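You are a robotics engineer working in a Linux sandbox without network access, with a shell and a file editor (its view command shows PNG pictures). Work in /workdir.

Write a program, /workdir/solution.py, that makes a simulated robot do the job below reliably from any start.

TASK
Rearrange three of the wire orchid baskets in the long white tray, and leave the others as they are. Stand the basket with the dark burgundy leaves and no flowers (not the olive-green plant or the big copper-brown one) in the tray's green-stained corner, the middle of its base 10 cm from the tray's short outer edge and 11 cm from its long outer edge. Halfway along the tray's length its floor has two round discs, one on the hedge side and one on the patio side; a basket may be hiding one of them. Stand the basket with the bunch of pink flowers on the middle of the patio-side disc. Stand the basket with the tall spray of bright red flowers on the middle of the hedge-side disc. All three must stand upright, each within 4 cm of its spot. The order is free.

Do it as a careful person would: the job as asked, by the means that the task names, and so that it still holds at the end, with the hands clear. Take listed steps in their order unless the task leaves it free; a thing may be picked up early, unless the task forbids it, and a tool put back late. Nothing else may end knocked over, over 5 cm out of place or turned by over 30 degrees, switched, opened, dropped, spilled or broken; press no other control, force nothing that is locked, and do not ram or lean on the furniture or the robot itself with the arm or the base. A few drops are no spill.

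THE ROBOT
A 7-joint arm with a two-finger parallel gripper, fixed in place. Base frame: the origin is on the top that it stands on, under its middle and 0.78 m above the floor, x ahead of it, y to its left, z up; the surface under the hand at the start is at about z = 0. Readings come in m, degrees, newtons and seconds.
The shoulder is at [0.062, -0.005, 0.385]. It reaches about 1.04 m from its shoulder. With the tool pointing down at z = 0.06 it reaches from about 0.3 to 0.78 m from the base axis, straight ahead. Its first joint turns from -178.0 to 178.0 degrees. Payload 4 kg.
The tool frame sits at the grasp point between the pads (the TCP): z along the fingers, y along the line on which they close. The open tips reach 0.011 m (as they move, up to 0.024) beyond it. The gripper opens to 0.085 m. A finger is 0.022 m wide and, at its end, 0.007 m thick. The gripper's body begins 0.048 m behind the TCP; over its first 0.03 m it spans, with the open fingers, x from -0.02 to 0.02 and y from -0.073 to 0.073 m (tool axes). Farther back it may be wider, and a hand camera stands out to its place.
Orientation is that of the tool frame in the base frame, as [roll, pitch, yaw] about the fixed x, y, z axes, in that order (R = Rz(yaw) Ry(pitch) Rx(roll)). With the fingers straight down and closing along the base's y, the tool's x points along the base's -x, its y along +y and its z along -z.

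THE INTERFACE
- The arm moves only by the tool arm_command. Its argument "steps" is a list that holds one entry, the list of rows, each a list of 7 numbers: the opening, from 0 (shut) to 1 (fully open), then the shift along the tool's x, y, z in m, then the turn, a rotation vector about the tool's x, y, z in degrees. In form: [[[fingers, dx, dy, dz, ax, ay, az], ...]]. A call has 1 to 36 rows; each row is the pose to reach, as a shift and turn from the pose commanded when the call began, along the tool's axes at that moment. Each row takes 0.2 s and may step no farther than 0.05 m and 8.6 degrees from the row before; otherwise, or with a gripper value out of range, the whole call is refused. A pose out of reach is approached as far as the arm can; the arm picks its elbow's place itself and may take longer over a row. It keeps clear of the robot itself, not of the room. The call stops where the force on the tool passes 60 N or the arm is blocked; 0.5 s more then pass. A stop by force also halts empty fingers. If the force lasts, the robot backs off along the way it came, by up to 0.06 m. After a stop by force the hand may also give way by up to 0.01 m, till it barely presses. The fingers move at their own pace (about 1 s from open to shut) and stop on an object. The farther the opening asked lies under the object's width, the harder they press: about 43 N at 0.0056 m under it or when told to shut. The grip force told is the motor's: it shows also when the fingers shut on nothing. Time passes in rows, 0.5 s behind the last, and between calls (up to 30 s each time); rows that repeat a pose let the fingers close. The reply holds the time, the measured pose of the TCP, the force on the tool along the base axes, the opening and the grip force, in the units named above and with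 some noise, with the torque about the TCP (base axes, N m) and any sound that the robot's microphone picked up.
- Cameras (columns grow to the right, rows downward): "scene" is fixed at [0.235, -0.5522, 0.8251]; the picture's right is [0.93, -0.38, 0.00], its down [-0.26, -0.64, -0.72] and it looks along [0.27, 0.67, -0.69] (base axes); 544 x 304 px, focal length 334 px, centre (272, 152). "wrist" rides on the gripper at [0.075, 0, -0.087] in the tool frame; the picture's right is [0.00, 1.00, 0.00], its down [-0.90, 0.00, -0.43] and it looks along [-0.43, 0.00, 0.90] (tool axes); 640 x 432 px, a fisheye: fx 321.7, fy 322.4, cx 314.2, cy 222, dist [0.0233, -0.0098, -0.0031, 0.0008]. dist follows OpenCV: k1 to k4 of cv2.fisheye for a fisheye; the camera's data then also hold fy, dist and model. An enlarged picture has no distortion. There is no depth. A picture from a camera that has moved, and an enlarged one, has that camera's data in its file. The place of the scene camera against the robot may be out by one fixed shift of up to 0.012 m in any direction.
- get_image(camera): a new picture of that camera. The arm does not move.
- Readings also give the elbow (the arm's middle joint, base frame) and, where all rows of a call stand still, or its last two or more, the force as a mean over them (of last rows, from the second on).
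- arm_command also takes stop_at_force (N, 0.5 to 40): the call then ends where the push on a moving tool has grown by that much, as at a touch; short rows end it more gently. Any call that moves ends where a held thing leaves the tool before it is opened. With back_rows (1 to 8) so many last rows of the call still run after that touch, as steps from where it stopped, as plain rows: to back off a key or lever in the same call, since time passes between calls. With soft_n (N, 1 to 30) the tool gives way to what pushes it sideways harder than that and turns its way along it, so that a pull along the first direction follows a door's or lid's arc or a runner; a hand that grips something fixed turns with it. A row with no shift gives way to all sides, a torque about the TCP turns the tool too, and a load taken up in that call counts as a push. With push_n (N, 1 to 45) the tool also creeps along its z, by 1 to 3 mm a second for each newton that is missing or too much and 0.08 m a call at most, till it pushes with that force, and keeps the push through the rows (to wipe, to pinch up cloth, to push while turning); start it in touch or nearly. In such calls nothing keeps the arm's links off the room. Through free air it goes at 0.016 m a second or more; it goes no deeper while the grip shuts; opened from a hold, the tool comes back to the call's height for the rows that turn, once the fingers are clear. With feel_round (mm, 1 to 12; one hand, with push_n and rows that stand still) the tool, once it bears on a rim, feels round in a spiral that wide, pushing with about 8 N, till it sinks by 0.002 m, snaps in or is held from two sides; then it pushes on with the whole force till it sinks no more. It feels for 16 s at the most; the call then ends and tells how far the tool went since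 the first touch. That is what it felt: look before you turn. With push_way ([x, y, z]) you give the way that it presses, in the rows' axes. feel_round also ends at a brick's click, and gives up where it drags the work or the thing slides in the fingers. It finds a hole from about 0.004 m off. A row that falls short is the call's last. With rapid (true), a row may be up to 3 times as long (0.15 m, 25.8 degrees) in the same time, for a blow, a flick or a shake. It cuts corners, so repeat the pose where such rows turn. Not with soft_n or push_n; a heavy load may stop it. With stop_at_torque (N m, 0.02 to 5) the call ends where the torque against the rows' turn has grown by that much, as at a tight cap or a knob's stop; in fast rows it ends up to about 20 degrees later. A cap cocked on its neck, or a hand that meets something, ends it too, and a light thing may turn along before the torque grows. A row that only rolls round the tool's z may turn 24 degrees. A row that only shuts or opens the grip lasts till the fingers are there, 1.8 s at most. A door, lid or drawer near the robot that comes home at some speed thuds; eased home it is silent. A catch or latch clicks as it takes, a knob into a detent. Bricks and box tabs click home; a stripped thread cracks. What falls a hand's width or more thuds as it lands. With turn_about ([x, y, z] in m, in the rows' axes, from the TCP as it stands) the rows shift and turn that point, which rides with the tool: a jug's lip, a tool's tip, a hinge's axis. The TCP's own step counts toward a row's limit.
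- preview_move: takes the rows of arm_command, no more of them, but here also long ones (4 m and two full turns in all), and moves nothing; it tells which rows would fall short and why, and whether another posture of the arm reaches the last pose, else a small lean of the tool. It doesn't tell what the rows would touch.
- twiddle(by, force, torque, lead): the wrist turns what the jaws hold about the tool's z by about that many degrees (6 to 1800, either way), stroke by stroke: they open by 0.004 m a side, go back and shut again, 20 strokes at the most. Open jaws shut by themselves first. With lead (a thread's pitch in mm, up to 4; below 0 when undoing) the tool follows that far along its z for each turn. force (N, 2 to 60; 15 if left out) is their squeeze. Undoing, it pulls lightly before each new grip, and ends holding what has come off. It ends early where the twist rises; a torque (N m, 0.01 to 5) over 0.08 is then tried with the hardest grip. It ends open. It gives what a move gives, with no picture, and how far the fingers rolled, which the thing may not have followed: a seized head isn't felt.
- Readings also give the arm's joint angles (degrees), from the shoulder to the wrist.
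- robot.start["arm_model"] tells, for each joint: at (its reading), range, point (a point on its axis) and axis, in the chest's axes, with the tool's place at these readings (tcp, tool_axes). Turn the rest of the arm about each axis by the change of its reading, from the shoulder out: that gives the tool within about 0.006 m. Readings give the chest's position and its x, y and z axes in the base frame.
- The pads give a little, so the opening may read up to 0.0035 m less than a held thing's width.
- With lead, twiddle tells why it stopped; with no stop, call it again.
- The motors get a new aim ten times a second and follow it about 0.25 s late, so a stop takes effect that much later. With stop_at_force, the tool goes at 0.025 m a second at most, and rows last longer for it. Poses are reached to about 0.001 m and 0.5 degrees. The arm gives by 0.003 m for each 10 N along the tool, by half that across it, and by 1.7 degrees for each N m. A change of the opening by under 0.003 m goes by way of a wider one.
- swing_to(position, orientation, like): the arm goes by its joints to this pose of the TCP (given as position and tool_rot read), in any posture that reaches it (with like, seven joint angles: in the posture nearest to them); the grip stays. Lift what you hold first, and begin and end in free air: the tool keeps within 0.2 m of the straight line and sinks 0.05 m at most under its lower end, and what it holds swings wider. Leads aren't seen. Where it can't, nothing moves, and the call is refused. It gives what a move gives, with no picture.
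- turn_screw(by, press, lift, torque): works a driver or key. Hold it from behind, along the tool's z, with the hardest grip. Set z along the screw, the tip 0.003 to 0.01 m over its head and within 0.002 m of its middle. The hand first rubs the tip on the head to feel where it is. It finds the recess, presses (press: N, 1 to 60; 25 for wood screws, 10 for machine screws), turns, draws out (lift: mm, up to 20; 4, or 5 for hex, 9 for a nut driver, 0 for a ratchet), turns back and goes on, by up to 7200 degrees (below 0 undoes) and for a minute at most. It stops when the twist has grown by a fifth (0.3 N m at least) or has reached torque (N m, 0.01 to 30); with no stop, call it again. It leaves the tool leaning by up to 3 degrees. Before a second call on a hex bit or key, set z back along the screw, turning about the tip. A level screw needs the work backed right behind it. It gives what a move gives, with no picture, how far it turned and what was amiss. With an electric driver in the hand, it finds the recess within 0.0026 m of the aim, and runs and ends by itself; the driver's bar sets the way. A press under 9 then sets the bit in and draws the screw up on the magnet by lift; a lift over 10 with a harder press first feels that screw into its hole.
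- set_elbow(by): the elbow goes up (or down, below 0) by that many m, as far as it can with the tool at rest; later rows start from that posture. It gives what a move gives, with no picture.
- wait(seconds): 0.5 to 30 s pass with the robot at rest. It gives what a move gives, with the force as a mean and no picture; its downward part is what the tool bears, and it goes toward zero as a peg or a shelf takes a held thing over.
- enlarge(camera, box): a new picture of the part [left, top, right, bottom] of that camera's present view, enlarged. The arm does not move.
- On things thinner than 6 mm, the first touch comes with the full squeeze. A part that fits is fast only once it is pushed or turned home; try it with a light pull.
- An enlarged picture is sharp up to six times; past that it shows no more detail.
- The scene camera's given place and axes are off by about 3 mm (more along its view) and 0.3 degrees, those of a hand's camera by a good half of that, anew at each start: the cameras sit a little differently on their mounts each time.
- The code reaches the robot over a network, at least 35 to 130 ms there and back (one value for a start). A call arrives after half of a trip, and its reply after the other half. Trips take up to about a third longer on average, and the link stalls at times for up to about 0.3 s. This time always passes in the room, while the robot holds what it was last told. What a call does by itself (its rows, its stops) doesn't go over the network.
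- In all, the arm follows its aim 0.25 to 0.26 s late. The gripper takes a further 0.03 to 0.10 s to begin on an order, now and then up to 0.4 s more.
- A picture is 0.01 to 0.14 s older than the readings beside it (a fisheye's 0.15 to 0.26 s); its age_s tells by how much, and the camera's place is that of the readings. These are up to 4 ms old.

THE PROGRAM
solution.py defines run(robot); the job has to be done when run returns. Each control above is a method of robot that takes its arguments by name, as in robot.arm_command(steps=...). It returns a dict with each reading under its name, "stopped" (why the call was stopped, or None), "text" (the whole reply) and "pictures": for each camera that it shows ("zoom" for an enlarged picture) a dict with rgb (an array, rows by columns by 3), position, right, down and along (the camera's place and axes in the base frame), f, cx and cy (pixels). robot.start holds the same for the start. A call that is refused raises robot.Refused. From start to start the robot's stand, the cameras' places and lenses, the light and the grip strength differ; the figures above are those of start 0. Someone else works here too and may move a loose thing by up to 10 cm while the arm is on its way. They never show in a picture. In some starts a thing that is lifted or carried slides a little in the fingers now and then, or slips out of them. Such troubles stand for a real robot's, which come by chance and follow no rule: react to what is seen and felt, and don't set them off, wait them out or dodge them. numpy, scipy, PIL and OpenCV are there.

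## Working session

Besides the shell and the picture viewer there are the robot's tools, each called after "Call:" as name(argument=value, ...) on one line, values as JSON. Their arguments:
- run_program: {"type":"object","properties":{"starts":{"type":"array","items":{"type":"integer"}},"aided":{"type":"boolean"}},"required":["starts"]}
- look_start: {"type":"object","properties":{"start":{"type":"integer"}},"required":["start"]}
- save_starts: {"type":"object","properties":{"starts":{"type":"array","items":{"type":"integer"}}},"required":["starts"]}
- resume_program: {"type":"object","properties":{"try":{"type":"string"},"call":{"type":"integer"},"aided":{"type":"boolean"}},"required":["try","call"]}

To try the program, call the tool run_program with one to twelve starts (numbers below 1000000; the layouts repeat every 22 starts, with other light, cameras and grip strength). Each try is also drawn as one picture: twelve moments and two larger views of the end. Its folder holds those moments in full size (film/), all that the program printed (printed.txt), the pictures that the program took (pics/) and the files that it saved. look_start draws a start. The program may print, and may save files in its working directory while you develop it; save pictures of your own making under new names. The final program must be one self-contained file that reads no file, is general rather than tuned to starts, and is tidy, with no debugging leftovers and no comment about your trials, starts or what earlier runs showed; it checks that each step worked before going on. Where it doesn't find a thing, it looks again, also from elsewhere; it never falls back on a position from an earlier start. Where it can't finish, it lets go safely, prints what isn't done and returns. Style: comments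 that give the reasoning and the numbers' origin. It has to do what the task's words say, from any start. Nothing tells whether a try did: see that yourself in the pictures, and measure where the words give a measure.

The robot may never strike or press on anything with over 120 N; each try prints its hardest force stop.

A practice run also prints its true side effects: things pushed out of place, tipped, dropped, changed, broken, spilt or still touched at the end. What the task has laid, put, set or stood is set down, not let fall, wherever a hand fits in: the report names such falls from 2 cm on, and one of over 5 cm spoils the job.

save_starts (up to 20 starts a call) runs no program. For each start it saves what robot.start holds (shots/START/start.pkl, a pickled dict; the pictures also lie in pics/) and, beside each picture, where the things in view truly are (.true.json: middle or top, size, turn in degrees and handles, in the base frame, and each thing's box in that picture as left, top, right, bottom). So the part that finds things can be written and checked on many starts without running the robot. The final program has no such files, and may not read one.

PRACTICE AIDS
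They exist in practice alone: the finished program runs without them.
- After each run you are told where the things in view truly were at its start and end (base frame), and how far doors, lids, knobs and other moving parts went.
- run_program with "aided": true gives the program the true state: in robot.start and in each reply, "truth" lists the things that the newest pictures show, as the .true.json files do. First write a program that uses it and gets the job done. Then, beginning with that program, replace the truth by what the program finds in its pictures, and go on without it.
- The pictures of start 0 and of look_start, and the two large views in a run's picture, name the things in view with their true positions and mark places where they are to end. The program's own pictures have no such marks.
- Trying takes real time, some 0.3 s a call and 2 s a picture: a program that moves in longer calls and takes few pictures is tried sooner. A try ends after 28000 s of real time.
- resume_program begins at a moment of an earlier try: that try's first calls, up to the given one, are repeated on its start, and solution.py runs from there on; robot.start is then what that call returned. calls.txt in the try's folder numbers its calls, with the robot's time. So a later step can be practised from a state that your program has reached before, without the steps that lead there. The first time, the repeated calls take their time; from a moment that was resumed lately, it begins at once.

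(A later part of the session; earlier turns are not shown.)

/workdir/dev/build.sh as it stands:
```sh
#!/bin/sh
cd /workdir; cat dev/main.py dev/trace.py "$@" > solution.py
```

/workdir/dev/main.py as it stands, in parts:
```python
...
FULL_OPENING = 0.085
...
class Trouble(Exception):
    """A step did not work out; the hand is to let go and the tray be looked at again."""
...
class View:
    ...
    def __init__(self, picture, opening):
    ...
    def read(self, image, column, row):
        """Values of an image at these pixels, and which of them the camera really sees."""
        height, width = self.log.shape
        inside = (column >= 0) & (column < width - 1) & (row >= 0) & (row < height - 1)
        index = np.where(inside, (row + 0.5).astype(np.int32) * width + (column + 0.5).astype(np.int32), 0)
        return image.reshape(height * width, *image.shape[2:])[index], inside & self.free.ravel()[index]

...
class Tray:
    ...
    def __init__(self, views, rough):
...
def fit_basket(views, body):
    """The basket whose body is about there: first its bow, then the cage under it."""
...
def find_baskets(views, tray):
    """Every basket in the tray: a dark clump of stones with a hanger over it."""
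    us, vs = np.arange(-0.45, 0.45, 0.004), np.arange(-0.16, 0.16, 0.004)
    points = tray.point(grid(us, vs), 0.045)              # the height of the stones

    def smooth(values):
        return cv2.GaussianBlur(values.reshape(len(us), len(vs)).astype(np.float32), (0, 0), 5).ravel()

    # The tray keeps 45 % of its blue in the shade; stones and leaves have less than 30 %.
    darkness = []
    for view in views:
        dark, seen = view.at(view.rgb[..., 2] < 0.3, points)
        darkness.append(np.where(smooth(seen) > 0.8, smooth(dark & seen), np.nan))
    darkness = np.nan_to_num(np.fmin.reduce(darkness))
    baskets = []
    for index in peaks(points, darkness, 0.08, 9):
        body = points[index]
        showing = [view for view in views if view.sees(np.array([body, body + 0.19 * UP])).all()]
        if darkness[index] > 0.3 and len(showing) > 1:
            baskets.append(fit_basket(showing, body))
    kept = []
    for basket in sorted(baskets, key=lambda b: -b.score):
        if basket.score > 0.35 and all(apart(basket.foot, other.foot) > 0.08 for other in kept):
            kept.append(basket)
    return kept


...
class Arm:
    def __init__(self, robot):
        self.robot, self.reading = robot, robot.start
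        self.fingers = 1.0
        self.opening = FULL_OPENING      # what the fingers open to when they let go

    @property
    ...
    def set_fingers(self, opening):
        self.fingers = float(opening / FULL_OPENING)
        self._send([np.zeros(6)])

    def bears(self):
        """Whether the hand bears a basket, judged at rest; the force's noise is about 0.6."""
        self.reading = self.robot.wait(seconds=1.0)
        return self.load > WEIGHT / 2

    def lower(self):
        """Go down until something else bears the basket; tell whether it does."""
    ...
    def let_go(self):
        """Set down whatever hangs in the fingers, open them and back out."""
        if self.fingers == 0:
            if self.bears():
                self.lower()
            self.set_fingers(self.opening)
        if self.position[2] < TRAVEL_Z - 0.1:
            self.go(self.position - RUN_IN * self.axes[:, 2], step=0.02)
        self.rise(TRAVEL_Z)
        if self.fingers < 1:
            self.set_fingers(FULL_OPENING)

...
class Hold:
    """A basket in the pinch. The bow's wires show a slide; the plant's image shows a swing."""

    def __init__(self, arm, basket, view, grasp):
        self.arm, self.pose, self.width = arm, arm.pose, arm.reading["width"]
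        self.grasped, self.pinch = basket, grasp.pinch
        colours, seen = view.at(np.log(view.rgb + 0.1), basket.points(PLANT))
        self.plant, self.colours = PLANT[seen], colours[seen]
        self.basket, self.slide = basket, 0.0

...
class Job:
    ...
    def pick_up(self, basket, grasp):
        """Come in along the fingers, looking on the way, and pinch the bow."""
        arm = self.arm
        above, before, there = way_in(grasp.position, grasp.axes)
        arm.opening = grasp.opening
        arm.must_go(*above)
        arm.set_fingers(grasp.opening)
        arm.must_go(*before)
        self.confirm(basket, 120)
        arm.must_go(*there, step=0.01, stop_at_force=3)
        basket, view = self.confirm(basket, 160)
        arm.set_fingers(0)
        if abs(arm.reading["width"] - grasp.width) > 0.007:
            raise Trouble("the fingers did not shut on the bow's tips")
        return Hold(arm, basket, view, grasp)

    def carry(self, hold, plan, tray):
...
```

```bash
cd /workdir; grep -v "^  #" runs/017_start14/out.txt | grep -v "^fit_basket" | cut -c1-175; grep -B4 -A8 TROUBLE runs/017_start14/out.txt | grep "^  #\|TROUBLE in bring" | cut -c1-150
```

```text
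search_tray [ 0.70096545  0.08383438 45.21150355] [3.3s]
survey tray(701,84) 45.1 s0.58 n5 copper(924,444) red(862,78) burgundy(635,127) olive(884,215) pink(771,278) spots (348,-143) (633,126) (748,9){'pink': 576, 'red': 133} [8.6s]
inspect burgundy foot(634,128) K(633,127,238) yaw79 lean0.0 low14 bend1 tip31.3 s0.54 | true burg dK(0,-1,1) dyaw1 tilt0 low13 c(633,128) [1.2s]
room_for_hand heading79 tilt10 opp0 gap30 [0.0s]
room_for_hand heading304 tilt10 opp1 gap30 [0.0s]
room_for_hand heading394 tilt10 opp1 gap30 [0.0s]
find_way gap30 len40 [0.0s]
confirm foot(635,128) K(634,127,238) yaw78 lean0.0 low14 bend1 tip31.3 s0.62 | true burg dK(1,-1,1) dyaw-0 tilt0 low13 c(633,128) [0.3s]
confirm foot(635,129) K(634,128,238) yaw78 lean0.0 low14 bend1 tip31.3 s0.66 | true burg dK(1,0,1) dyaw0 tilt0 low13 c(633,128) [0.3s]
pick_up heading394 tilt10 opp1 w64.7 [0.6s]
watch slide0 foot(636,128) K(635,127,252) yaw79 lean0.2 low27 bend1 tip31.3 s0.80 | true burg dK(1,-0,2) dyaw1 tilt0 low27 c(634,127) [1.5s]
watch slide0 foot(592,88) K(591,86,252) yaw74 lean0.3 low27 bend1 tip31.3 s0.76 | true burg dK(1,-0,2) dyaw1 tilt1 low26 c(589,87) [1.3s]
TROUBLE in bring the basket slipped out of the pinch
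TROUBLE in carry the basket slipped out of the pinch
survey tray(701,85) 45.1 s0.60 n5 red(867,77) burgundy(564,46) copper(924,443) olive(886,216) pink(772,279) spots (348,-142) (633,127) (748,10){'pink': 555, 'red': 119} [5.9s]
inspect burgundy foot(563,44) K(563,44,228) yaw65 lean0.0 low4 bend1 tip31.1 s0.60 | true burg dK(1,-1,-0) dyaw-0 tilt0 low4 c(562,45) [1.4s]
room_for_hand heading65 tilt10 opp0 gap30 [0.0s]
room_for_hand heading290 tilt10 opp1 gap30 [0.0s]
room_for_hand heading380 tilt10 opp1 gap30 [0.0s]
find_way gap30 len29 [0.0s]
confirm foot(562,44) K(562,43,228) yaw64 lean0.0 low4 bend1 tip31.1 s0.66 | true burg dK(0,-2,-0) dyaw-1 tilt0 low4 c(562,45) [0.3s]
confirm foot(562,44) K(562,44,228) yaw65 lean0.0 low4 bend1 tip31.1 s0.66 | true burg dK(0,-1,-0) dyaw0 tilt0 low4 c(562,45) [0.4s]
pick_up heading380 tilt10 opp1 w64.2 [0.7s]
watch slide0 foot(563,42) K(563,42,251) yaw65 lean0.2 low27 bend1 tip31.1 s0.81 | true burg dK(-0,-1,0) dyaw1 tilt0 low28 c(563,43) [1.2s]
watch slide0 foot(519,4) K(519,5,252) yaw61 lean0.5 low28 bend1 tip31.1 s0.81 | true burg dK(0,-1,-0) dyaw1 tilt0 low28 c(519,6) [1.5s]
watch slide1 foot(475,-33) K(475,-32,252) yaw57 lean0.4 low28 bend1 tip31.1 s0.80 | true burg dK(-0,-1,-0) dyaw1 tilt0 low29 c(474,-32) [1.3s]
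watch slide0 foot(429,-72) K(430,-71,253) yaw53 lean0.4 low29 bend1 tip31.1 s0.79 | true burg dK(0,-1,-0) dyaw1 tilt0 low29 c(430,-70) [1.3s]
watch slide0 foot(385,-109) K(386,-108,252) yaw49 lean0.4 low28 bend1 tip31.1 s0.80 | true burg dK(-0,-1,0) dyaw1 tilt0 low29 c(386,-107) [1.4s]
watch slide0 foot(349,-142) K(349,-140,253) yaw46 lean0.7 low29 bend1 tip31.1 s0.74 | true burg dK(-1,-2,0) dyaw1 tilt0 low29 c(349,-139) [1.4s]
carry  [8.1s]
survey tray(701,83) 45.2 s0.64 n6 red(864,76) copper(922,442) burgundy(348,-141) olive(885,214) pink(771,278) spots (348,-144) (633,127) (748,8){'pink': 548, 'red': 121} [6.8s
inspect pink foot(772,278) K(768,271,229) yaw48 lean0.0 low5 bend8 tip29.7 s0.53 | true rose dK(0,-2,1) dyaw-0 tilt0 low4 c(771,279) [1.4s]
room_for_hand heading48 tilt20 opp0 gap30 [0.0s]
room_for_hand heading318 tilt50 opp0 gap30 [0.0s]
room_for_hand heading363 tilt20 opp1 gap30 [0.0s]
find_way gap17 len21 [0.0s]
confirm foot(771,277) K(768,271,229) yaw48 lean0.0 low5 bend8 tip29.7 s0.63 | true rose dK(-0,-2,1) dyaw0 tilt0 low4 c(771,279) [0.3s]
confirm foot(771,278) K(767,271,229) yaw49 lean0.0 low5 bend8 tip29.7 s0.61 | true rose dK(-1,-2,1) dyaw1 tilt0 low4 c(771,279) [0.3s]
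pick_up heading363 tilt20 opp1 w61.3 [0.6s]
TROUBLE in bring the basket does not hang freely
TROUBLE in carry the basket does not hang freely
survey tray(701,84) 45.2 s0.64 n5 burgundy(346,-143) red(863,76) copper(922,444) pink(771,279) olive(884,215) spots (348,-143) (633,127) (747,10){'pink': 479, 'red': 148} [5.3
inspect pink foot(770,277) K(767,270,229) yaw48 lean0.0 low5 bend7 tip30.0 s0.51 | true rose dK(0,-2,1) dyaw-0 tilt0 low4 c(770,278) [1.2s]
room_for_hand heading48 tilt20 opp0 gap30 [0.0s]
room_for_hand heading318 tilt50 opp0 gap30 [0.0s]
room_for_hand heading363 tilt20 opp1 gap30 [0.0s]
find_way gap10 len24 [1.2s]
confirm foot(770,277) K(767,271,229) yaw47 lean0.0 low5 bend7 tip30.0 s0.67 | true rose dK(0,-1,1) dyaw-1 tilt0 low4 c(770,278) [0.2s]
confirm foot(770,278) K(767,271,229) yaw48 lean0.0 low5 bend7 tip30.0 s0.58 | true rose dK(-0,-1,1) dyaw-0 tilt0 low4 c(770,278) [0.3s]
pick_up heading363 tilt20 opp1 w62.0 [0.5s]
watch slide0 foot(770,278) K(767,272,250) yaw48 lean0.2 low26 bend7 tip30.0 s0.81 | true rose dK(-1,-0,1) dyaw-0 tilt0 low26 c(770,278) [1.6s]
watch slide0 foot(723,276) K(722,268,253) yaw48 lean0.6 low28 bend7 tip30.0 s0.80 | true rose dK(-0,-1,1) dyaw-0 tilt1 low28 c(725,275) [1.4s]
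watch slide0 foot(692,224) K(689,218,252) yaw48 lean0.1 low28 bend7 tip30.0 s0.80 | true rose dK(-1,-1,1) dyaw-0 tilt0 low28 c(692,225) [1.3s]
watch slide0 foot(664,176) K(660,169,252) yaw48 lean0.5 low27 bend7 tip30.0 s0.80 | true rose dK(-1,-1,1) dyaw-0 tilt0 low28 c(664,176) [1.3s]
watch slide0 foot(631,127) K(629,119,252) yaw48 lean0.3 low27 bend7 tip30.0 s0.81 | true rose dK(-1,-1,1) dyaw0 tilt0 low27 c(632,127) [1.6s]
carry  [7.1s]
survey tray(700,85) 45.2 s0.59 n5 red(861,76) burgundy(346,-144) copper(921,444) pink(634,126) olive(882,215) spots (348,-143) (632,127) (747,9){'pink': 483, 'red': 165} [5.0s
inspect red foot(861,76) K(874,57,230) yaw53 lean0.0 low6 bend23 tip30.7 s0.59 | true red  dK(-1,-1,2) dyaw-0 tilt0 low4 c(860,76) [1.1s]
room_for_hand heading53 tilt45 opp0 gap30 [0.0s]
room_for_hand heading323 tilt35 opp0 gap1 [0.0s]
room_for_hand heading368 tilt25 opp1 gap2 [0.0s]
find_way gap30 len14 [0.0s]
confirm foot(861,76) K(874,57,230) yaw53 lean0.0 low6 bend23 tip30.7 s0.55 | true red  dK(-1,-1,2) dyaw-0 tilt0 low4 c(860,76) [0.2s]
confirm foot(862,74) K(876,55,230) yaw55 lean0.0 low6 bend23 tip30.7 s0.51 | true red  dK(1,-3,2) dyaw2 tilt0 low4 c(860,76) [0.2s]
pick_up heading53 tilt45 opp0 w45.4 [0.5s]
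watch slide0 foot(864,74) K(877,55,250) yaw54 lean0.3 low26 bend23 tip30.7 s0.75 | true red  dK(1,-3,2) dyaw1 tilt0 low25 c(861,75) [1.2s]
watch slide1 foot(809,48) K(824,28,252) yaw55 lean0.7 low28 bend23 tip30.7 s0.74 | true red  dK(1,-3,2) dyaw2 tilt1 low26 c(808,48) [1.5s]
watch slide1 foot(763,18) K(779,-2,251) yaw55 lean0.7 low27 bend23 tip30.7 s0.72 | true red  dK(1,-3,1) dyaw2 tilt1 low25 c(761,18) [1.6s]
watch slide2 foot(747,9) K(764,-11,252) yaw55 lean0.8 low28 bend23 tip30.7 s0.71 | true red  dK(1,-3,1) dyaw2 tilt1 low27 c(746,9) [1.7s]
carry  [6.0s]
survey tray(701,84) 45.1 s0.55 n5 burgundy(346,-144) copper(923,445) red(748,9) pink(634,126) olive(883,215) spots (347,-143) (633,127) (747,9){'pink': 434, 'red': 88} [6.9s]
inspect burgundy foot(347,-141) K(349,-142,230) yaw45 lean0.0 low6 bend2 tip30.5 s0.62 | true burg dK(1,-1,2) dyaw-0 tilt0 low4 c(348,-141) [1.5s]
inspect pink foot(634,126) K(630,119,238) yaw48 lean0.0 low14 bend9 tip29.7 s0.52 | true rose dK(1,-1,1) dyaw0 tilt0 low13 c(632,126) [1.5s]
inspect red foot(746,9) K(762,-11,238) yaw56 lean0.0 low14 bend25 tip31.4 s0.56 | true red  dK(-0,-2,1) dyaw1 tilt0 low13 c(747,7) [1.5s]
  #30 arm_ t53.9 p(588,86,249) F[0.6, 0.1, -3.7] w0.0645 gf40.1 q(3,33,-6,93,-0,45,21) 
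  #32 arm_ t57.4 p(547,46,262) F[-3.1, -1.2, 17.0] w0.0337 gf13.3 q(-1,27,-5,102,-1,41,20) 
TROUBLE in bring the basket slipped out of the pinch
  #33 wait t59.0 p(548,46,260) F[0.0, -0.4, 15.2] w0.0076 gf41.2 q(-1,27,-5,102,-2,41,20) 
  #34 arm_ t61.7 p(548,46,260) F[1.2, 0.0, -0.1] w0.0848 gf0.0 q(-1,27,-5,102,-2,41,20) 
  #35 arm_ t63.3 p(530,41,339) F[-0.5, -0.1, 0.0] w0.0848 gf0.1 q(-1,20,-6,96,-2,55,21) 
  #36 arm_ t64.3 p(530,40,380) F[0.1, -0.8, -0.4] w0.0848 gf0.0 q(-2,17,-5,92,-2,62,20) 
  #37 arm_ t65.4 p(529,40,450) F[-0.7, -0.3, -0.6] w0.0848 gf0.0 q(-1,15,-5,82,-2,74,20) 
  #38 swin t67.2 p(500,-0,550) F[0.0, 0.8, -0.3] w0.0848 gf0.0 q(-10,-7,-8,97,-2,55,2) 
  #40 arm_ t69.6 p(319,-100,510) F[-0.9, 0.3, 0.4] w0.0848 gf0.0 q(-17,-23,4,110,0,69,3) 
  #42 arm_ t72.1 p(436,-0,509) F[-0.3, 0.0, 0.5] w0.0848 gf0.1 q(-9,-10,-7,102,-2,63,2) 
  #109 arm_ t169.2 p(766,270,224) F[-0.1, 1.2, 0.3] w0.0596 gf40.3 q(20,58,-11,50,20,55,-30) 
  #110 arm_ t170.8 p(766,270,250) F[0.1, -1.0, 3.0] w0.0601 gf39.3 q(20,57,-11,47,20,58,-29) 
TROUBLE in bring the basket does not hang freely
  #111 wait t172.4 p(766,270,250) F[1.0, -1.0, 2.3] w0.0601 gf38.7 q(20,57,-11,47,20,58,-29) 
  #112 arm_ t174.4 p(766,270,250) F[-1.0, 0.1, -0.7] w0.0843 gf0.1 q(20,57,-11,48,20,58,-29) 
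  #113 arm_ t176.2 p(735,270,332) F[0.3, -0.6, 0.2] w0.0843 gf0.1 q(21,49,-11,49,18,65,-29) 
  #114 arm_ t177.3 p(736,270,381) F[-0.3, 0.2, 0.4] w0.0843 gf0.0 q(21,49,-12,40,18,73,-27) 
  #115 arm_ t178.1 p(736,270,381) F[-0.5, 0.2, 0.6] w0.0843 gf0.1 q(21,49,-12,40,18,73,-27) 
  #116 arm_ t179.1 p(736,270,449) F[-0.8, -0.5, -0.5] w0.0843 gf0.1 q(23,51,-11,23,17,88,-23) 
  #117 swin t183.1 p(500,-0,550) F[-0.2, 0.0, 0.3] w0.0843 gf0.0 q(-9,-7,-7,97,-2,55,2) 
  #119 arm_ t185.7 p(281,-186,513) F[0.4, 0.2, -0.2] w0.0843 gf0.0 q(-23,-23,12,109,4,69,1) 
```

View /workdir/runs/017_start14/film.png

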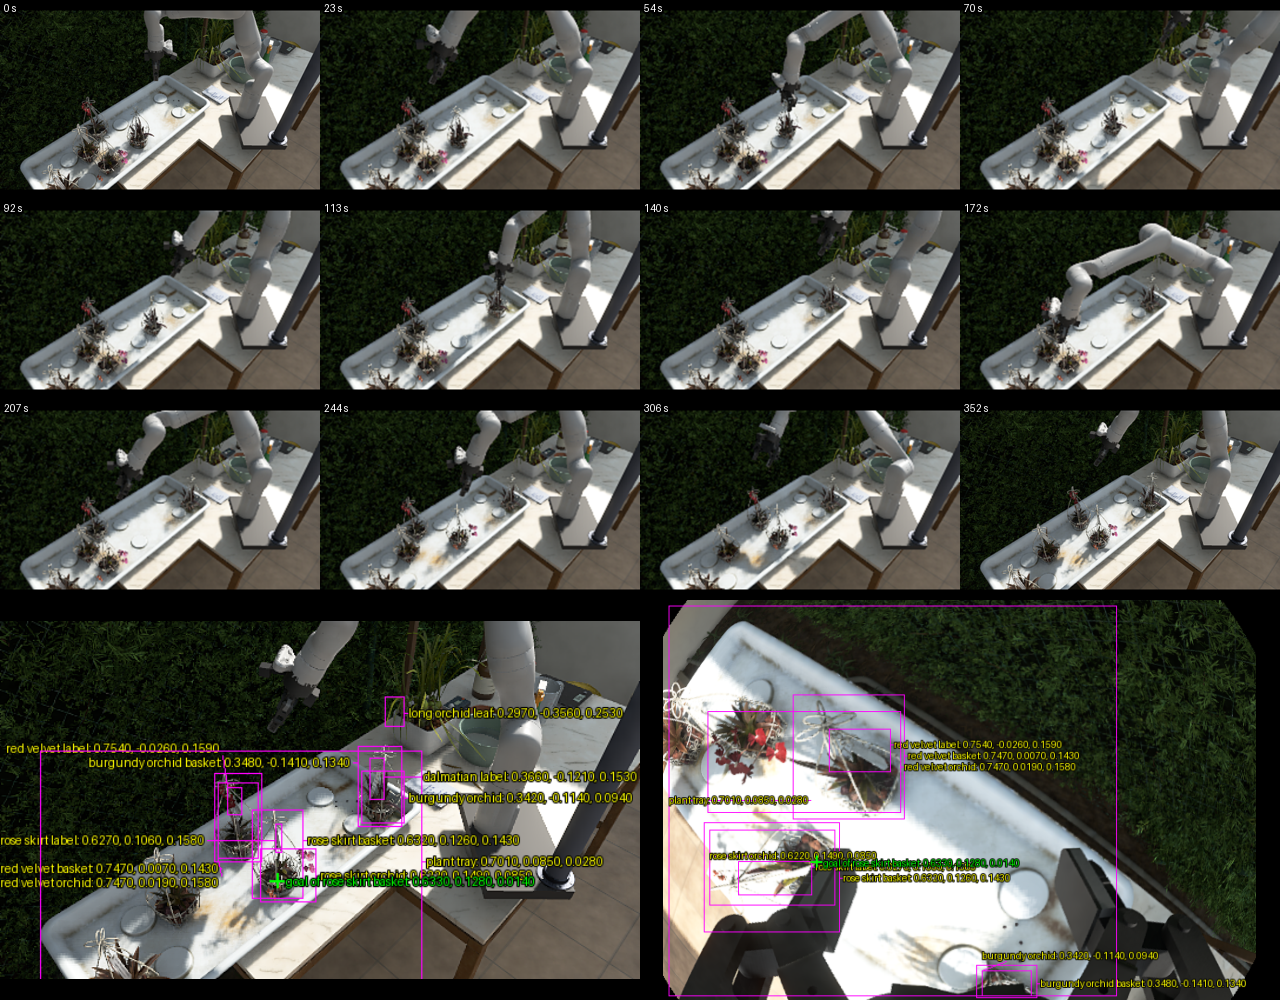

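```bash
cd /workdir; cat runs/017_*/out.txt | grep "^fit_basket" | python -c "
import sys,re
T=[];F=[]
for l in sys.stdin:
    s=float(re.search(r' s(\d\.\d+|-\d\.\d+)',l)[1]); m=re.search(r'foot\((-?\d+),(-?\d+)\).*c\((-?\d+),(-?\d+)\)',l)
    if not m: continue
    a,b,c,d=map(int,m.groups())
    (T if abs(a-c)+abs(b-d)<25 else F).append((s,l[:170].strip()))
T.sort();F.sort(reverse=True)
print(len(T),len(F))
for t in T[:4]: print(t[1])
print()
for t in [f for f in F if f[0]<0.5][:8]: print(t[1])
"; grep -h "^survey" runs/017_*/out.txt | cut -c1-150
```

```text
78 42
fit_basket n4 body(649,163) foot(669,164) K(664,155,238) yaw47 lean0.0 low14 bend10 tip29.9 s0.45 | true rose dK(-1,-2,1) dyaw-1 tilt0 low13 c(668,163) [0.6s]
fit_basket n4 body(750,246) foot(739,246) K(733,237,234) yaw48 lean0.0 low10 bend11 tip27.6 s0.46 | true rose dK(1,0,6) dyaw-0 tilt0 low4 c(735,243) [0.8s]
fit_basket n4 body(880,225) foot(884,215) K(875,231,233) yaw58 lean0.0 low9 bend18 tip29.7 s0.46 | true gold dK(-2,-2,5) dyaw-1 tilt0 low4 c(880,216) [0.5s]
fit_basket n4 body(880,231) foot(882,215) K(874,231,234) yaw59 lean0.0 low10 bend18 tip29.2 s0.46 | true gold dK(-3,-2,6) dyaw0 tilt0 low4 c(880,216) [0.5s]

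fit_basket n4 body(847,185) foot(849,181) K(842,198,232) yaw59 lean0.0 low8 bend18 tip28.9 s0.49 | true rose dK(110,-39,4) dyaw11 tilt0 low4 c(735,243) [0.5s]
fit_basket n4 body(844,187) foot(849,180) K(842,197,235) yaw59 lean0.0 low11 bend18 tip28.2 s0.49 | true rose dK(110,-40,7) dyaw11 tilt0 low4 c(735,243) [0.6s]
fit_basket n2 body(904,510) foot(868,503) K(891,499,226) yaw-1 lean0.0 low2 bend24 tip29.2 s0.37 | true rose dK(123,226,-2) dyaw41 tilt0 low4 c(771,279) [0.5s]
fit_basket n2 body(420,-271) foot(404,-266) K(387,-219,228) yaw-1 lean0.0 low4 bend50 tip31.2 s0.33 | true burg dK(-175,-264,0) dyaw24 tilt0 low4 c(562,45) [0.4s]
fit_basket n2 body(457,-239) foot(436,-234) K(412,-201,240) yaw-1 lean0.0 low16 bend41 tip33.6 s0.32 | true burg dK(29,-95,12) dyaw44 tilt0 low4 c(383,-106) [0.4s]
fit_basket n2 body(421,-273) foot(403,-268) K(386,-221,228) yaw-1 lean0.0 low4 bend51 tip31.8 s0.32 | true burg dK(38,-80,-0) dyaw44 tilt0 low4 c(348,-141) [0.5s]
fit_basket n2 body(455,-236) foot(439,-236) K(414,-203,229) yaw-1 lean0.0 low5 bend41 tip30.3 s0.30 | true burg dK(-254,-366,-8) dyaw11 tilt0 low13 c(668,163) [0.4s]
fit_basket n2 body(455,-236) foot(437,-234) K(413,-202,232) yaw-1 lean0.0 low8 bend40 tip30.1 s0.30 | true burg dK(30,-96,4) dyaw44 tilt0 low4 c(383,-106) [0.3s]
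survey tray(667,50) 45.2 s0.54 n5 red(829,43) copper(887,409) burgundy(599,93) olive(849,181) pink(738,245) spots (315,-178) (599,92) (714,-24){'pink'
survey tray(667,50) 45.2 s0.61 n5 red(831,44) burgundy(312,-178) copper(888,409) olive(849,180) pink(739,246) spots (314,-178) (599,93) (714,-24){'pin
survey tray(667,49) 45.2 s0.60 n5 red(829,43) copper(886,408) burgundy(312,-178) olive(847,180) pink(597,95) spots (314,-178) (599,91) (714,-25){'pink
survey tray(668,50) 45.2 s0.52 n5 burgundy(311,-179) copper(889,410) red(718,-28) olive(851,182) pink(598,96) spots (315,-178) (600,92) (714,-25){'pin
survey tray(701,84) 45.1 s0.58 n5 copper(924,444) red(862,78) burgundy(635,127) olive(884,215) pink(771,278) spots (348,-143) (633,126) (748,9){'pink'
survey tray(701,85) 45.1 s0.60 n5 red(867,77) burgundy(564,46) copper(924,443) olive(886,216) pink(772,279) spots (348,-142) (633,127) (748,10){'pink'
survey tray(701,83) 45.2 s0.64 n6 red(864,76) copper(922,442) burgundy(348,-141) olive(885,214) pink(771,278) spots (348,-144) (633,127) (748,8){'pink
survey tray(701,84) 45.2 s0.64 n5 burgundy(346,-143) red(863,76) copper(922,444) pink(771,279) olive(884,215) spots (348,-143) (633,127) (747,10){'pin
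survey tray(700,85) 45.2 s0.59 n5 red(861,76) burgundy(346,-144) copper(921,444) pink(634,126) olive(882,215) spots (348,-143) (632,127) (747,9){'pink
survey tray(701,84) 45.1 s0.55 n5 burgundy(346,-144) copper(923,445) red(748,9) pink(634,126) olive(883,215) spots (347,-143) (633,127) (747,9){'pink'
survey tray(736,120) 45.1 s0.57 n5 copper(957,478) red(899,113) burgundy(668,163) olive(916,250) pink(806,314) spots (382,-107) (668,162) (782,46){'pi
survey tray(735,119) 45.1 s0.64 n5 red(899,112) burgundy(379,-109) copper(959,478) olive(919,250) pink(806,314) spots (382,-107) (667,163) (782,45){'p
survey tray(735,119) 45.1 s0.60 n5 red(898,113) burgundy(380,-109) copper(958,479) olive(919,250) pink(669,164) spots (382,-107) (667,162) (783,46){'p
survey tray(735,120) 45.2 s0.56 n5 copper(956,477) burgundy(380,-108) red(784,42) olive(918,251) pink(668,164) spots (382,-107) (667,162) (782,45){'pi
```

```bash
cd /workdir; python - <<'EOF'
s=open('dev/main.py').read()
def rep(a,b,n=1):
    global s
    assert s.count(a)==n,(a,s.count(a))
    s=s.replace(a,b)
rep('''        self.opening = FULL_OPENING      # what the fingers open to when they let go
''','''        self.grasp = None                # while the fingers are shut on a bow
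''')
rep('''    def bears(self):''','''    def pinch(self, grasp):
        """Twice the 0.0056 that gives the full squeeze; told to shut, they would dive after a slip."""
        self.grasp = grasp
        self.set_fingers(grasp.width - 0.012)
        if abs(self.reading["width"] - grasp.width) > 0.006:
            raise Trouble("the fingers did not shut on the bow's tips")

    def bears(self):''')
rep('''        if self.fingers == 0:
            if self.bears():
                self.lower()
            self.set_fingers(self.opening)
''','''        if self.grasp:
            if self.bears():
                self.lower()
            self.set_fingers(self.grasp.opening)
            self.grasp = None
''')
rep('''        arm.opening = grasp.opening
''','')
rep('''        arm.set_fingers(0)
        if abs(arm.reading["width"] - grasp.width) > 0.007:
            raise Trouble("the fingers did not shut on the bow's tips")
        return Hold(arm, basket, view, grasp)
''','''        arm.pinch(grasp)
        return Hold(arm, basket, view)
''')
rep('def __init__(self, arm, basket, view, grasp):','def __init__(self, arm, basket, view):')
rep('self.grasped, self.pinch = basket, grasp.pinch','self.grasped, self.pinch = basket, arm.grasp.pinch')
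rep('''            baskets.append(fit_basket(showing, body))
''','''            basket = fit_basket(showing, body)
            # A basket scores about 0.5; what clutter scores by chance falls with the number of views.
            if basket.score > 0.17 + 0.35 / np.sqrt(len(showing)):
                baskets.append(basket)
''')
rep('if basket.score > 0.35 and all(apart','if all(apart')
open('dev/main.py','w').write(s)
EOF
dev/build.sh; python -c "import solution"
```

```text
(no output)
```

Call:
run_program(starts=[15,16,17,18,19,20], aided=true)

```text
start 15: the program ran to its end; ended at 256 s after 169 calls; force stops 0; side effects: none; picture: runs/018_start15/film.png
truly, at the start (base frame, m): burgundy orchid basket middle [0.597, 0.093, 0.143], turned -102.0 degrees; green tray corner top [0.315, -0.18, 0.005], turned -135.0 degrees; red velvet basket middle [0.825, 0.041, 0.134], turned -127.0 degrees; middle back tray disc top [0.713, -0.025, 0.014], turned -135.0 degrees; rose skirt basket middle [0.735, 0.243, 0.134], turned -132.0 degrees; middle front tray disc top [0.597, 0.093, 0.014], turned -135.0 degrees; long orchid leaf middle [0.262, -0.391, 0.253], turned to -0.0 degrees (shut -60.0, open 70.0); long orchid leaf middle [0.264, -0.492, 0.291], turned to 0.0 degrees (shut -60.0, open 70.0); long orchid leaf middle [0.246, -0.394, 0.219], turned to -0.0 degrees (shut -60.0, open 70.0); long orchid leaf middle [0.215, -0.397, 0.223], turned to 0.0 degrees (shut -60.0, open 70.0); long orchid leaf middle [0.197, -0.462, 0.303], turned to -0.0 degrees (shut -60.0, open 70.0); long orchid leaf middle [0.183, -0.379, 0.269], turned to -0.0 degrees (shut -60.0, open 70.0); long orchid leaf middle [0.226, -0.504, 0.276], turned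 to 0.1 degrees (shut -60.0, open 70.0); long orchid leaf middle [0.227, -0.413, 0.187], turned to 0.0 degrees (shut -60.0, open 70.0); long orchid leaf middle [0.197, -0.409, 0.22], turned to 0.0 degrees (shut -60.0, open 70.0); long orchid leaf middle [0.237, -0.488, 0.205], turned to 0.1 degrees (shut -60.0, open 70.0)
truly, at the end (base frame, m): burgundy orchid basket middle [0.314, -0.176, 0.134], turned -135.0 degrees; green tray corner top [0.315, -0.18, 0.005], turned -135.0 degrees; red velvet basket middle [0.709, -0.029, 0.143], turned -126.0 degrees; middle back tray disc top [0.713, -0.025, 0.014], turned -135.0 degrees; rose skirt basket middle [0.598, 0.091, 0.143], turned -132.0 degrees; middle front tray disc top [0.597, 0.093, 0.014], turned -135.0 degrees; red velvet label middle [0.715, -0.062, 0.159], turned to -0.6 degrees (shut -35.0, open 50.0); rose skirt label middle [0.592, 0.068, 0.159], turned to -0.8 degrees (shut -35.0, open 50.0); dalmatian label middle [0.332, -0.157, 0.153], turned to -2.5 degrees (shut -35.0, open 50.0); red velvet orchid middle [0.709, -0.017, 0.158], turned -126.0 degrees; rose skirt orchid middle [0.588, 0.114, 0.085], turned -132.0 degrees; plant tray middle [0.666, 0.05, 0.028], turned -135.0 degrees; burgundy orchid middle [0.309, -0.15, 0.095], turned -135.0 degrees; golden fan label middle [0.832, 0.181, 0.15], turned to -0.0 degrees (shut -35.0, open 50.0)
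truly, parts that move: long orchid leaf turns from -60 (shut) to 70 (open) degrees: -0 at the start, -0 to -0 on the way, -0 at the end; long orchid leaf turns from -60 (shut) to 70 (open) degrees: 0 at the start, 0 to 0 on the way, 0 at the end; long orchid leaf turns from -60 (shut) to 70 (open) degrees: -0 at the start, -0 to -0 on the way, -0 at the end; long orchid leaf turns from -60 (shut) to 70 (open) degrees: 0 at the start, 0 to 0 on the way, 0 at the end; long orchid leaf turns from -60 (shut) to 70 (open) degrees: -0 at the start, -0 to -0 on the way, -0 at the end; long orchid leaf turns from -60 (shut) to 70 (open) degrees: -0 at the start, -0 to -0 on the way, -0 at the end; long orchid leaf turns from -60 (shut) to 70 (open) degrees: 0.1 at the start, 0.1 to 0.1 on the way, 0.1 at the end; long orchid leaf turns from -60 (shut) to 70 (open) degrees: 0 at the start, 0 to 0 on the way, 0 at the end
The burgundy basket stands upright, 2 mm from its spot.
The pink basket stands upright, 1 mm from its spot.
The red basket stands upright, 2 mm from its spot.
All three baskets stand on their spots.

start 16: the program ran to its end; ended at 266 s after 172 calls; force stops 0; side effects: none; picture: runs/018_start16/film.png
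truly, at the start (base frame, m): burgundy orchid basket middle [0.633, 0.128, 0.143], turned -102.0 degrees; green tray corner top [0.35, -0.145, 0.005], turned -135.0 degrees; red velvet basket middle [0.86, 0.076, 0.134], turned -127.0 degrees; middle back tray disc top [0.748, 0.01, 0.014], turned -135.0 degrees; rose skirt basket middle [0.771, 0.279, 0.134], turned -132.0 degrees; middle front tray disc top [0.633, 0.128, 0.014], turned -135.0 degrees; dalmatian label middle [0.638, 0.158, 0.163], turned to -0.1 degrees (shut -35.0, open 50.0); burgundy orchid middle [0.614, 0.146, 0.103], turned -102.0 degrees
truly, at the end (base frame, m): burgundy orchid basket middle [0.35, -0.142, 0.134], turned -136.0 degrees; green tray corner top [0.35, -0.145, 0.005], turned -135.0 degrees; red velvet basket middle [0.749, 0.012, 0.143], turned -123.0 degrees; middle back tray disc top [0.748, 0.01, 0.014], turned -135.0 degrees; rose skirt basket middle [0.632, 0.127, 0.143], turned -132.0 degrees; middle front tray disc top [0.633, 0.128, 0.014], turned -135.0 degrees; red velvet label middle [0.757, -0.02, 0.159], turned to -1.3 degrees (shut -35.0, open 50.0); rose skirt label middle [0.626, 0.105, 0.159], turned to -0.8 degrees (shut -35.0, open 50.0); dalmatian label middle [0.369, -0.121, 0.153], turned to -1.4 degrees (shut -35.0, open 50.0); red velvet orchid middle [0.749, 0.024, 0.158], turned -123.0 degrees; rose skirt orchid middle [0.622, 0.15, 0.085], turned -132.0 degrees; plant tray middle [0.701, 0.085, 0.028], turned -135.0 degrees; golden fan label middle [0.868, 0.216, 0.15], turned to -0.0 degrees (shut -35.0, open 50.0); burgundy orchid middle [0.344, -0.116, 0.094], turned -136.0 degrees
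truly, parts that move: dalmatian label turns from -35 (shut) to 50 (open) degrees: -0.1 at the start, -1.4 to -0.1 on the way, -1.4 at the end; long orchid leaf turns from -60 (shut) to 70 (open) degrees: -0 at the start, -0 to -0 on the way, -0 at the end; long orchid leaf turns from -60 (shut) to 70 (open) degrees: -0 at the start, -0 to -0 on the way, -0 at the end; long orchid leaf turns from -60 (shut) to 70 (open) degrees: -0 at the start, -0 to -0 on the way, -0 at the end; long orchid leaf turns from -60 (shut) to 70 (open) degrees: -0 at the start, -0 to -0 on the way, -0 at the end; long orchid leaf turns from -60 (shut) to 70 (open) degrees: 0 at the start, 0 to 0 on the way, 0 at the end; long orchid leaf turns from -60 (shut) to 70 (open) degrees: 0 at the start, 0 to 0 on the way, 0 at the end; long orchid leaf turns from -60 (shut) to 70 (open) degrees: 0 at the start, 0 to 0 on the way, 0 at the end
The burgundy basket stands upright, 3 mm from its spot.
The pink basket stands upright, 2 mm from its spot.
The red basket stands upright, 3 mm from its spot.
All three baskets stand on their spots.

start 17: the program ran to its end; ended at 262 s after 171 calls; force stops 0; side effects: none; picture: runs/018_start17/film.png
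truly, at the start (base frame, m): burgundy orchid basket middle [0.597, 0.093, 0.143], turned -102.0 degrees; green tray corner top [0.315, -0.18, 0.005], turned -135.0 degrees; red velvet basket middle [0.825, 0.041, 0.134], turned -127.0 degrees; middle back tray disc top [0.713, -0.025, 0.014], turned -135.0 degrees; rose skirt basket middle [0.735, 0.243, 0.134], turned -132.0 degrees; middle front tray disc top [0.597, 0.093, 0.014], turned -135.0 degrees; dalmatian label middle [0.603, 0.122, 0.163], turned to -0.1 degrees (shut -35.0, open 50.0); burgundy orchid middle [0.579, 0.111, 0.103], turned -102.0 degrees; rose skirt label middle [0.729, 0.22, 0.15], turned to -0.0 degrees (shut -35.0, open 50.0); plant tray middle [0.666, 0.05, 0.028], turned -135.0 degrees; red velvet label middle [0.83, 0.007, 0.15], turned to -0.1 degrees (shut -35.0, open 50.0); golden fan label middle [0.832, 0.181, 0.15], turned to -0.0 degrees (shut -35.0, open 50.0); rose skirt orchid middle [0.725, 0.267, 0.076], turned -132.0 degrees; lava stone middle [0.808, 0.171, 0.049], turned 2.0 degrees; red velvet orchid middle [0.826, 0.052, 0.149], turned -127.0 degrees; lava stone middle [0.83, 0.153, 0.049], turned 155.0 degrees
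truly, at the end (base frame, m): burgundy orchid basket middle [0.313, -0.176, 0.134], turned -136.0 degrees; green tray corner top [0.315, -0.18, 0.005], turned -135.0 degrees; red velvet basket middle [0.704, -0.041, 0.143], turned -126.0 degrees; rose skirt basket middle [0.599, 0.093, 0.143], turned -132.0 degrees; middle front tray disc top [0.597, 0.093, 0.014], turned -135.0 degrees; red velvet label middle [0.71, -0.073, 0.159], turned to -1.4 degrees (shut -35.0, open 50.0); rose skirt label middle [0.593, 0.07, 0.159], turned to -0.8 degrees (shut -35.0, open 50.0); dalmatian label middle [0.333, -0.156, 0.153], turned to -1.8 degrees (shut -35.0, open 50.0); red velvet orchid middle [0.704, -0.029, 0.158], turned -126.0 degrees; rose skirt orchid middle [0.589, 0.116, 0.085], turned -132.0 degrees; plant tray middle [0.666, 0.05, 0.028], turned -135.0 degrees; burgundy orchid middle [0.308, -0.151, 0.094], turned -136.0 degrees; long orchid leaf middle [0.262, -0.391, 0.253], turned to -0.0 degrees (shut -60.0, open 70.0)
truly, parts that move: dalmatian label turns from -35 (shut) to 50 (open) degrees: -0.1 at the start, -1.8 to -0.1 on the way, -1.8 at the end; rose skirt label turns from -35 (shut) to 50 (open) degrees: -0 at the start, -0.8 to -0 on the way, -0.8 at the end; red velvet label turns from -35 (shut) to 50 (open) degrees: -0.1 at the start, -1.4 to -0.1 on the way, -1.4 at the end; golden fan label turns from -35 (shut) to 50 (open) degrees: -0 at the start, -0 to -0 on the way, -0 at the end; long orchid leaf turns from -60 (shut) to 70 (open) degrees: -0 at the start, -0 to -0 on the way, -0 at the end; long orchid leaf turns from -60 (shut) to 70 (open) degrees: -0 at the start, -0 to -0 on the way, -0 at the end; long orchid leaf turns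 from -60 (shut) to 70 (open) degrees: -0 at the start, -0 to -0 on the way, -0 at the end; long orchid leaf turns from -60 (shut) to 70 (open) degrees: 0 at the start, 0 to 0 on the way, 0 at the end
The burgundy basket stands upright, 0 mm from its spot.
The pink basket stands upright, 2 mm from its spot.
The red basket stands upright, 17 mm from its spot.
All three baskets stand on their spots.

start 18: the program ran to its end; ended at 267 s after 172 calls; force stops 0; side effects: none; picture: runs/018_start18/film.png
truly, at the start (base frame, m): burgundy orchid basket middle [0.633, 0.128, 0.143], turned -102.0 degrees; green tray corner top [0.35, -0.145, 0.005], turned -135.0 degrees; red velvet basket middle [0.86, 0.076, 0.134], turned -127.0 degrees; middle back tray disc top [0.748, 0.01, 0.014], turned -135.0 degrees; rose skirt basket middle [0.771, 0.279, 0.134], turned -132.0 degrees; middle front tray disc top [0.633, 0.128, 0.014], turned -135.0 degrees; rose skirt label middle [0.765, 0.255, 0.15], turned to -0.0 degrees (shut -35.0, open 50.0); burgundy orchid middle [0.614, 0.146, 0.103], turned -102.0 degrees
truly, at the end (base frame, m): burgundy orchid basket middle [0.347, -0.141, 0.134], turned -136.0 degrees; green tray corner top [0.35, -0.145, 0.005], turned -135.0 degrees; red velvet basket middle [0.748, 0.012, 0.143], turned -125.0 degrees; middle back tray disc top [0.748, 0.01, 0.014], turned -135.0 degrees; rose skirt basket middle [0.636, 0.128, 0.143], turned -132.0 degrees; red velvet label middle [0.755, -0.02, 0.159], turned to -1.9 degrees (shut -35.0, open 50.0); rose skirt label middle [0.63, 0.105, 0.158], turned to -1.0 degrees (shut -35.0, open 50.0); dalmatian label middle [0.365, -0.122, 0.153], turned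 to -2.7 degrees (shut -35.0, open 50.0); red velvet orchid middle [0.748, 0.024, 0.158], turned -125.0 degrees; rose skirt orchid middle [0.625, 0.151, 0.085], turned -132.0 degrees; plant tray middle [0.701, 0.085, 0.028], turned -135.0 degrees; burgundy orchid middle [0.341, -0.115, 0.094], turned -136.0 degrees; golden fan label middle [0.868, 0.216, 0.15], turned to -0.0 degrees (shut -35.0, open 50.0); long orchid leaf middle [0.297, -0.356, 0.253], turned to -0.0 degrees (shut -60.0, open 70.0)
truly, parts that move: rose skirt label turns from -35 (shut) to 50 (open) degrees: -0 at the start, -1 to -0 on the way, -1 at the end; dalmatian label turns from -35 (shut) to 50 (open) degrees: -0.1 at the start, -2.7 to -0.1 on the way, -2.7 at the end; long orchid leaf turns from -60 (shut) to 70 (open) degrees: -0 at the start, -0 to -0 on the way, -0 at the end; long orchid leaf turns from -60 (shut) to 70 (open) degrees: -0 at the start, -0 to -0 on the way, -0 at the end; long orchid leaf turns from -60 (shut) to 70 (open) degrees: -0 at the start, -0 to -0 on the way, -0 at the end; long orchid leaf turns from -60 (shut) to 70 (open) degrees: 0 at the start, 0 to 0 on the way, 0 at the end; long orchid leaf turns from -60 (shut) to 70 (open) degrees: 0 at the start, 0 to 0 on the way, 0 at the end; long orchid leaf turns from -60 (shut) to 70 (open) degrees: 0 at the start, 0 to 0 on the way, 0 at the end
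The burgundy basket stands upright, 4 mm from its spot.
The pink basket stands upright, 4 mm from its spot.
The red basket stands upright, 5 mm from its spot.
All three baskets stand on their spots.

start 19: the program ran to its end; ended at 268 s after 173 calls; force stops 0; side effects: none; picture: runs/018_start19/film.png
truly, at the start (base frame, m): burgundy orchid basket middle [0.633, 0.128, 0.143], turned -102.0 degrees; green tray corner top [0.35, -0.145, 0.005], turned -135.0 degrees; red velvet basket middle [0.86, 0.076, 0.134], turned -127.0 degrees; middle back tray disc top [0.748, 0.01, 0.014], turned -135.0 degrees; rose skirt basket middle [0.771, 0.279, 0.134], turned -132.0 degrees; middle front tray disc top [0.633, 0.128, 0.014], turned -135.0 degrees; dalmatian label middle [0.638, 0.157, 0.163], turned to -0.1 degrees (shut -35.0, open 50.0); rose skirt label middle [0.765, 0.255, 0.15], turned to -0.0 degrees (shut -35.0, open 50.0); burgundy orchid middle [0.614, 0.146, 0.103], turned -102.0 degrees; rose skirt orchid middle [0.761, 0.302, 0.076], turned -132.0 degrees; golden fan label middle [0.868, 0.216, 0.15], turned to -0.0 degrees (shut -35.0, open 50.0); plant tray middle [0.701, 0.085, 0.028], turned -135.0 degrees
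truly, at the end (base frame, m): burgundy orchid basket middle [0.347, -0.14, 0.134], turned -136.0 degrees; red velvet basket middle [0.765, 0.016, 0.143], turned -124.0 degrees; rose skirt basket middle [0.632, 0.128, 0.143], turned -127.0 degrees; middle front tray disc top [0.633, 0.128, 0.014], turned -135.0 degrees; red velvet label middle [0.772, -0.016, 0.159], turned to -1.3 degrees (shut -35.0, open 50.0); rose skirt label middle [0.629, 0.105, 0.159], turned to -0.9 degrees (shut -35.0, open 50.0); red velvet orchid middle [0.765, 0.029, 0.158], turned -124.0 degrees; rose skirt orchid middle [0.62, 0.15, 0.085], turned -127.0 degrees; plant tray middle [0.701, 0.085, 0.028], turned -135.0 degrees; golden fan label middle [0.868, 0.216, 0.15], turned to -0.0 degrees (shut -35.0, open 50.0)
truly, parts that move: dalmatian label turns from -35 (shut) to 50 (open) degrees: -0.1 at the start, -2.7 to -0.1 on the way, -2.7 at the end; rose skirt label turns from -35 (shut) to 50 (open) degrees: -0 at the start, -0.9 to -0 on the way, -0.9 at the end; golden fan label turns from -35 (shut) to 50 (open) degrees: -0 at the start, -0 to -0 on the way, -0 at the end; long orchid leaf turns from -60 (shut) to 70 (open) degrees: -0 at the start, -0 to -0 on the way, -0 at the end; long orchid leaf turns from -60 (shut) to 70 (open) degrees: -0 at the start, -0 to -0 on the way, -0 at the end; long orchid leaf turns from -60 (shut) to 70 (open) degrees: -0 at the start, -0 to -0 on the way, -0 at the end; long orchid leaf turns from -60 (shut) to 70 (open) degrees: 0 at the start, 0 to 0 on the way, 0 at the end; long orchid leaf turns from -60 (shut) to 70 (open) degrees: 0 at the start, 0 to 0 on the way, 0 at the end
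The burgundy basket stands upright, 3 mm from its spot.
The pink basket stands upright, 2 mm from its spot.
The red basket stands upright, 19 mm from its spot.
All three baskets stand on their spots.

start 20: the program ran to its end; ended at 268 s after 175 calls; force stops 0; side effects: none; picture: runs/018_start20/film.png
truly, at the start (base frame, m): burgundy orchid basket middle [0.633, 0.128, 0.143], turned -102.0 degrees; green tray corner top [0.35, -0.145, 0.005], turned -135.0 degrees; red velvet basket middle [0.86, 0.076, 0.134], turned -127.0 degrees; middle back tray disc top [0.748, 0.01, 0.014], turned -135.0 degrees; rose skirt basket middle [0.771, 0.279, 0.134], turned -132.0 degrees; middle front tray disc top [0.633, 0.128, 0.014], turned -135.0 degrees; dalmatian label middle [0.638, 0.158, 0.163], turned to -0.1 degrees (shut -35.0, open 50.0); rose skirt label middle [0.765, 0.255, 0.15], turned to -0.0 degrees (shut -35.0, open 50.0); burgundy orchid middle [0.614, 0.146, 0.103], turned -102.0 degrees; golden fan label middle [0.868, 0.216, 0.15], turned to -0.0 degrees (shut -35.0, open 50.0)
truly, at the end (base frame, m): burgundy orchid basket middle [0.346, -0.139, 0.134], turned -136.0 degrees; green tray corner top [0.35, -0.145, 0.005], turned -135.0 degrees; red velvet basket middle [0.741, 0.004, 0.143], turned -126.0 degrees; middle back tray disc top [0.748, 0.01, 0.014], turned -135.0 degrees; rose skirt basket middle [0.632, 0.128, 0.143], turned -131.0 degrees; middle front tray disc top [0.633, 0.128, 0.014], turned -135.0 degrees; red velvet label middle [0.748, -0.028, 0.159], turned to -2.0 degrees (shut -35.0, open 50.0); rose skirt label middle [0.626, 0.106, 0.158], turned to -1.1 degrees (shut -35.0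, open 50.0); dalmatian label middle [0.365, -0.12, 0.153], turned to -2.7 degrees (shut -35.0, open 50.0); red velvet orchid middle [0.742, 0.015, 0.158], turned -126.0 degrees; rose skirt orchid middle [0.621, 0.151, 0.085], turned -131.0 degrees; plant tray middle [0.701, 0.085, 0.028], turned -135.0 degrees; burgundy orchid middle [0.341, -0.115, 0.094], turned -136.0 degrees; golden fan label middle [0.868, 0.216, 0.15], turned to -0.0 degrees (shut -35.0, open 50.0)
truly, parts that move: dalmatian label turns from -35 (shut) to 50 (open) degrees: -0.1 at the start, -2.7 to -0.1 on the way, -2.7 at the end; rose skirt label turns from -35 (shut) to 50 (open) degrees: -0 at the start, -1.1 to -0 on the way, -1.1 at the end; golden fan label turns from -35 (shut) to 50 (open) degrees: -0 at the start, -0 to -0 on the way, -0 at the end; long orchid leaf turns from -60 (shut) to 70 (open) degrees: -0 at the start, -0 to -0 on the way, -0 at the end; long orchid leaf turns from -60 (shut) to 70 (open) degrees: 0 at the start, 0 to 0 on the way, 0 at the end; long orchid leaf turns from -60 (shut) to 70 (open) degrees: 0 at the start, 0 to 0 on the way, 0 at the end; long orchid leaf turns from -60 (shut) to 70 (open) degrees: 0 at the start, 0 to 0 on the way, 0 at the end; long orchid leaf turns from -60 (shut) to 70 (open) degrees: 0 at the start, 0 to 0 on the way, 0 at the end
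The burgundy basket stands upright, 3 mm from its spot.
The pink basket stands upright, 2 mm from its spot.
The red basket stands upright, 9 mm from its spot.
All three baskets stand on their spots.
```

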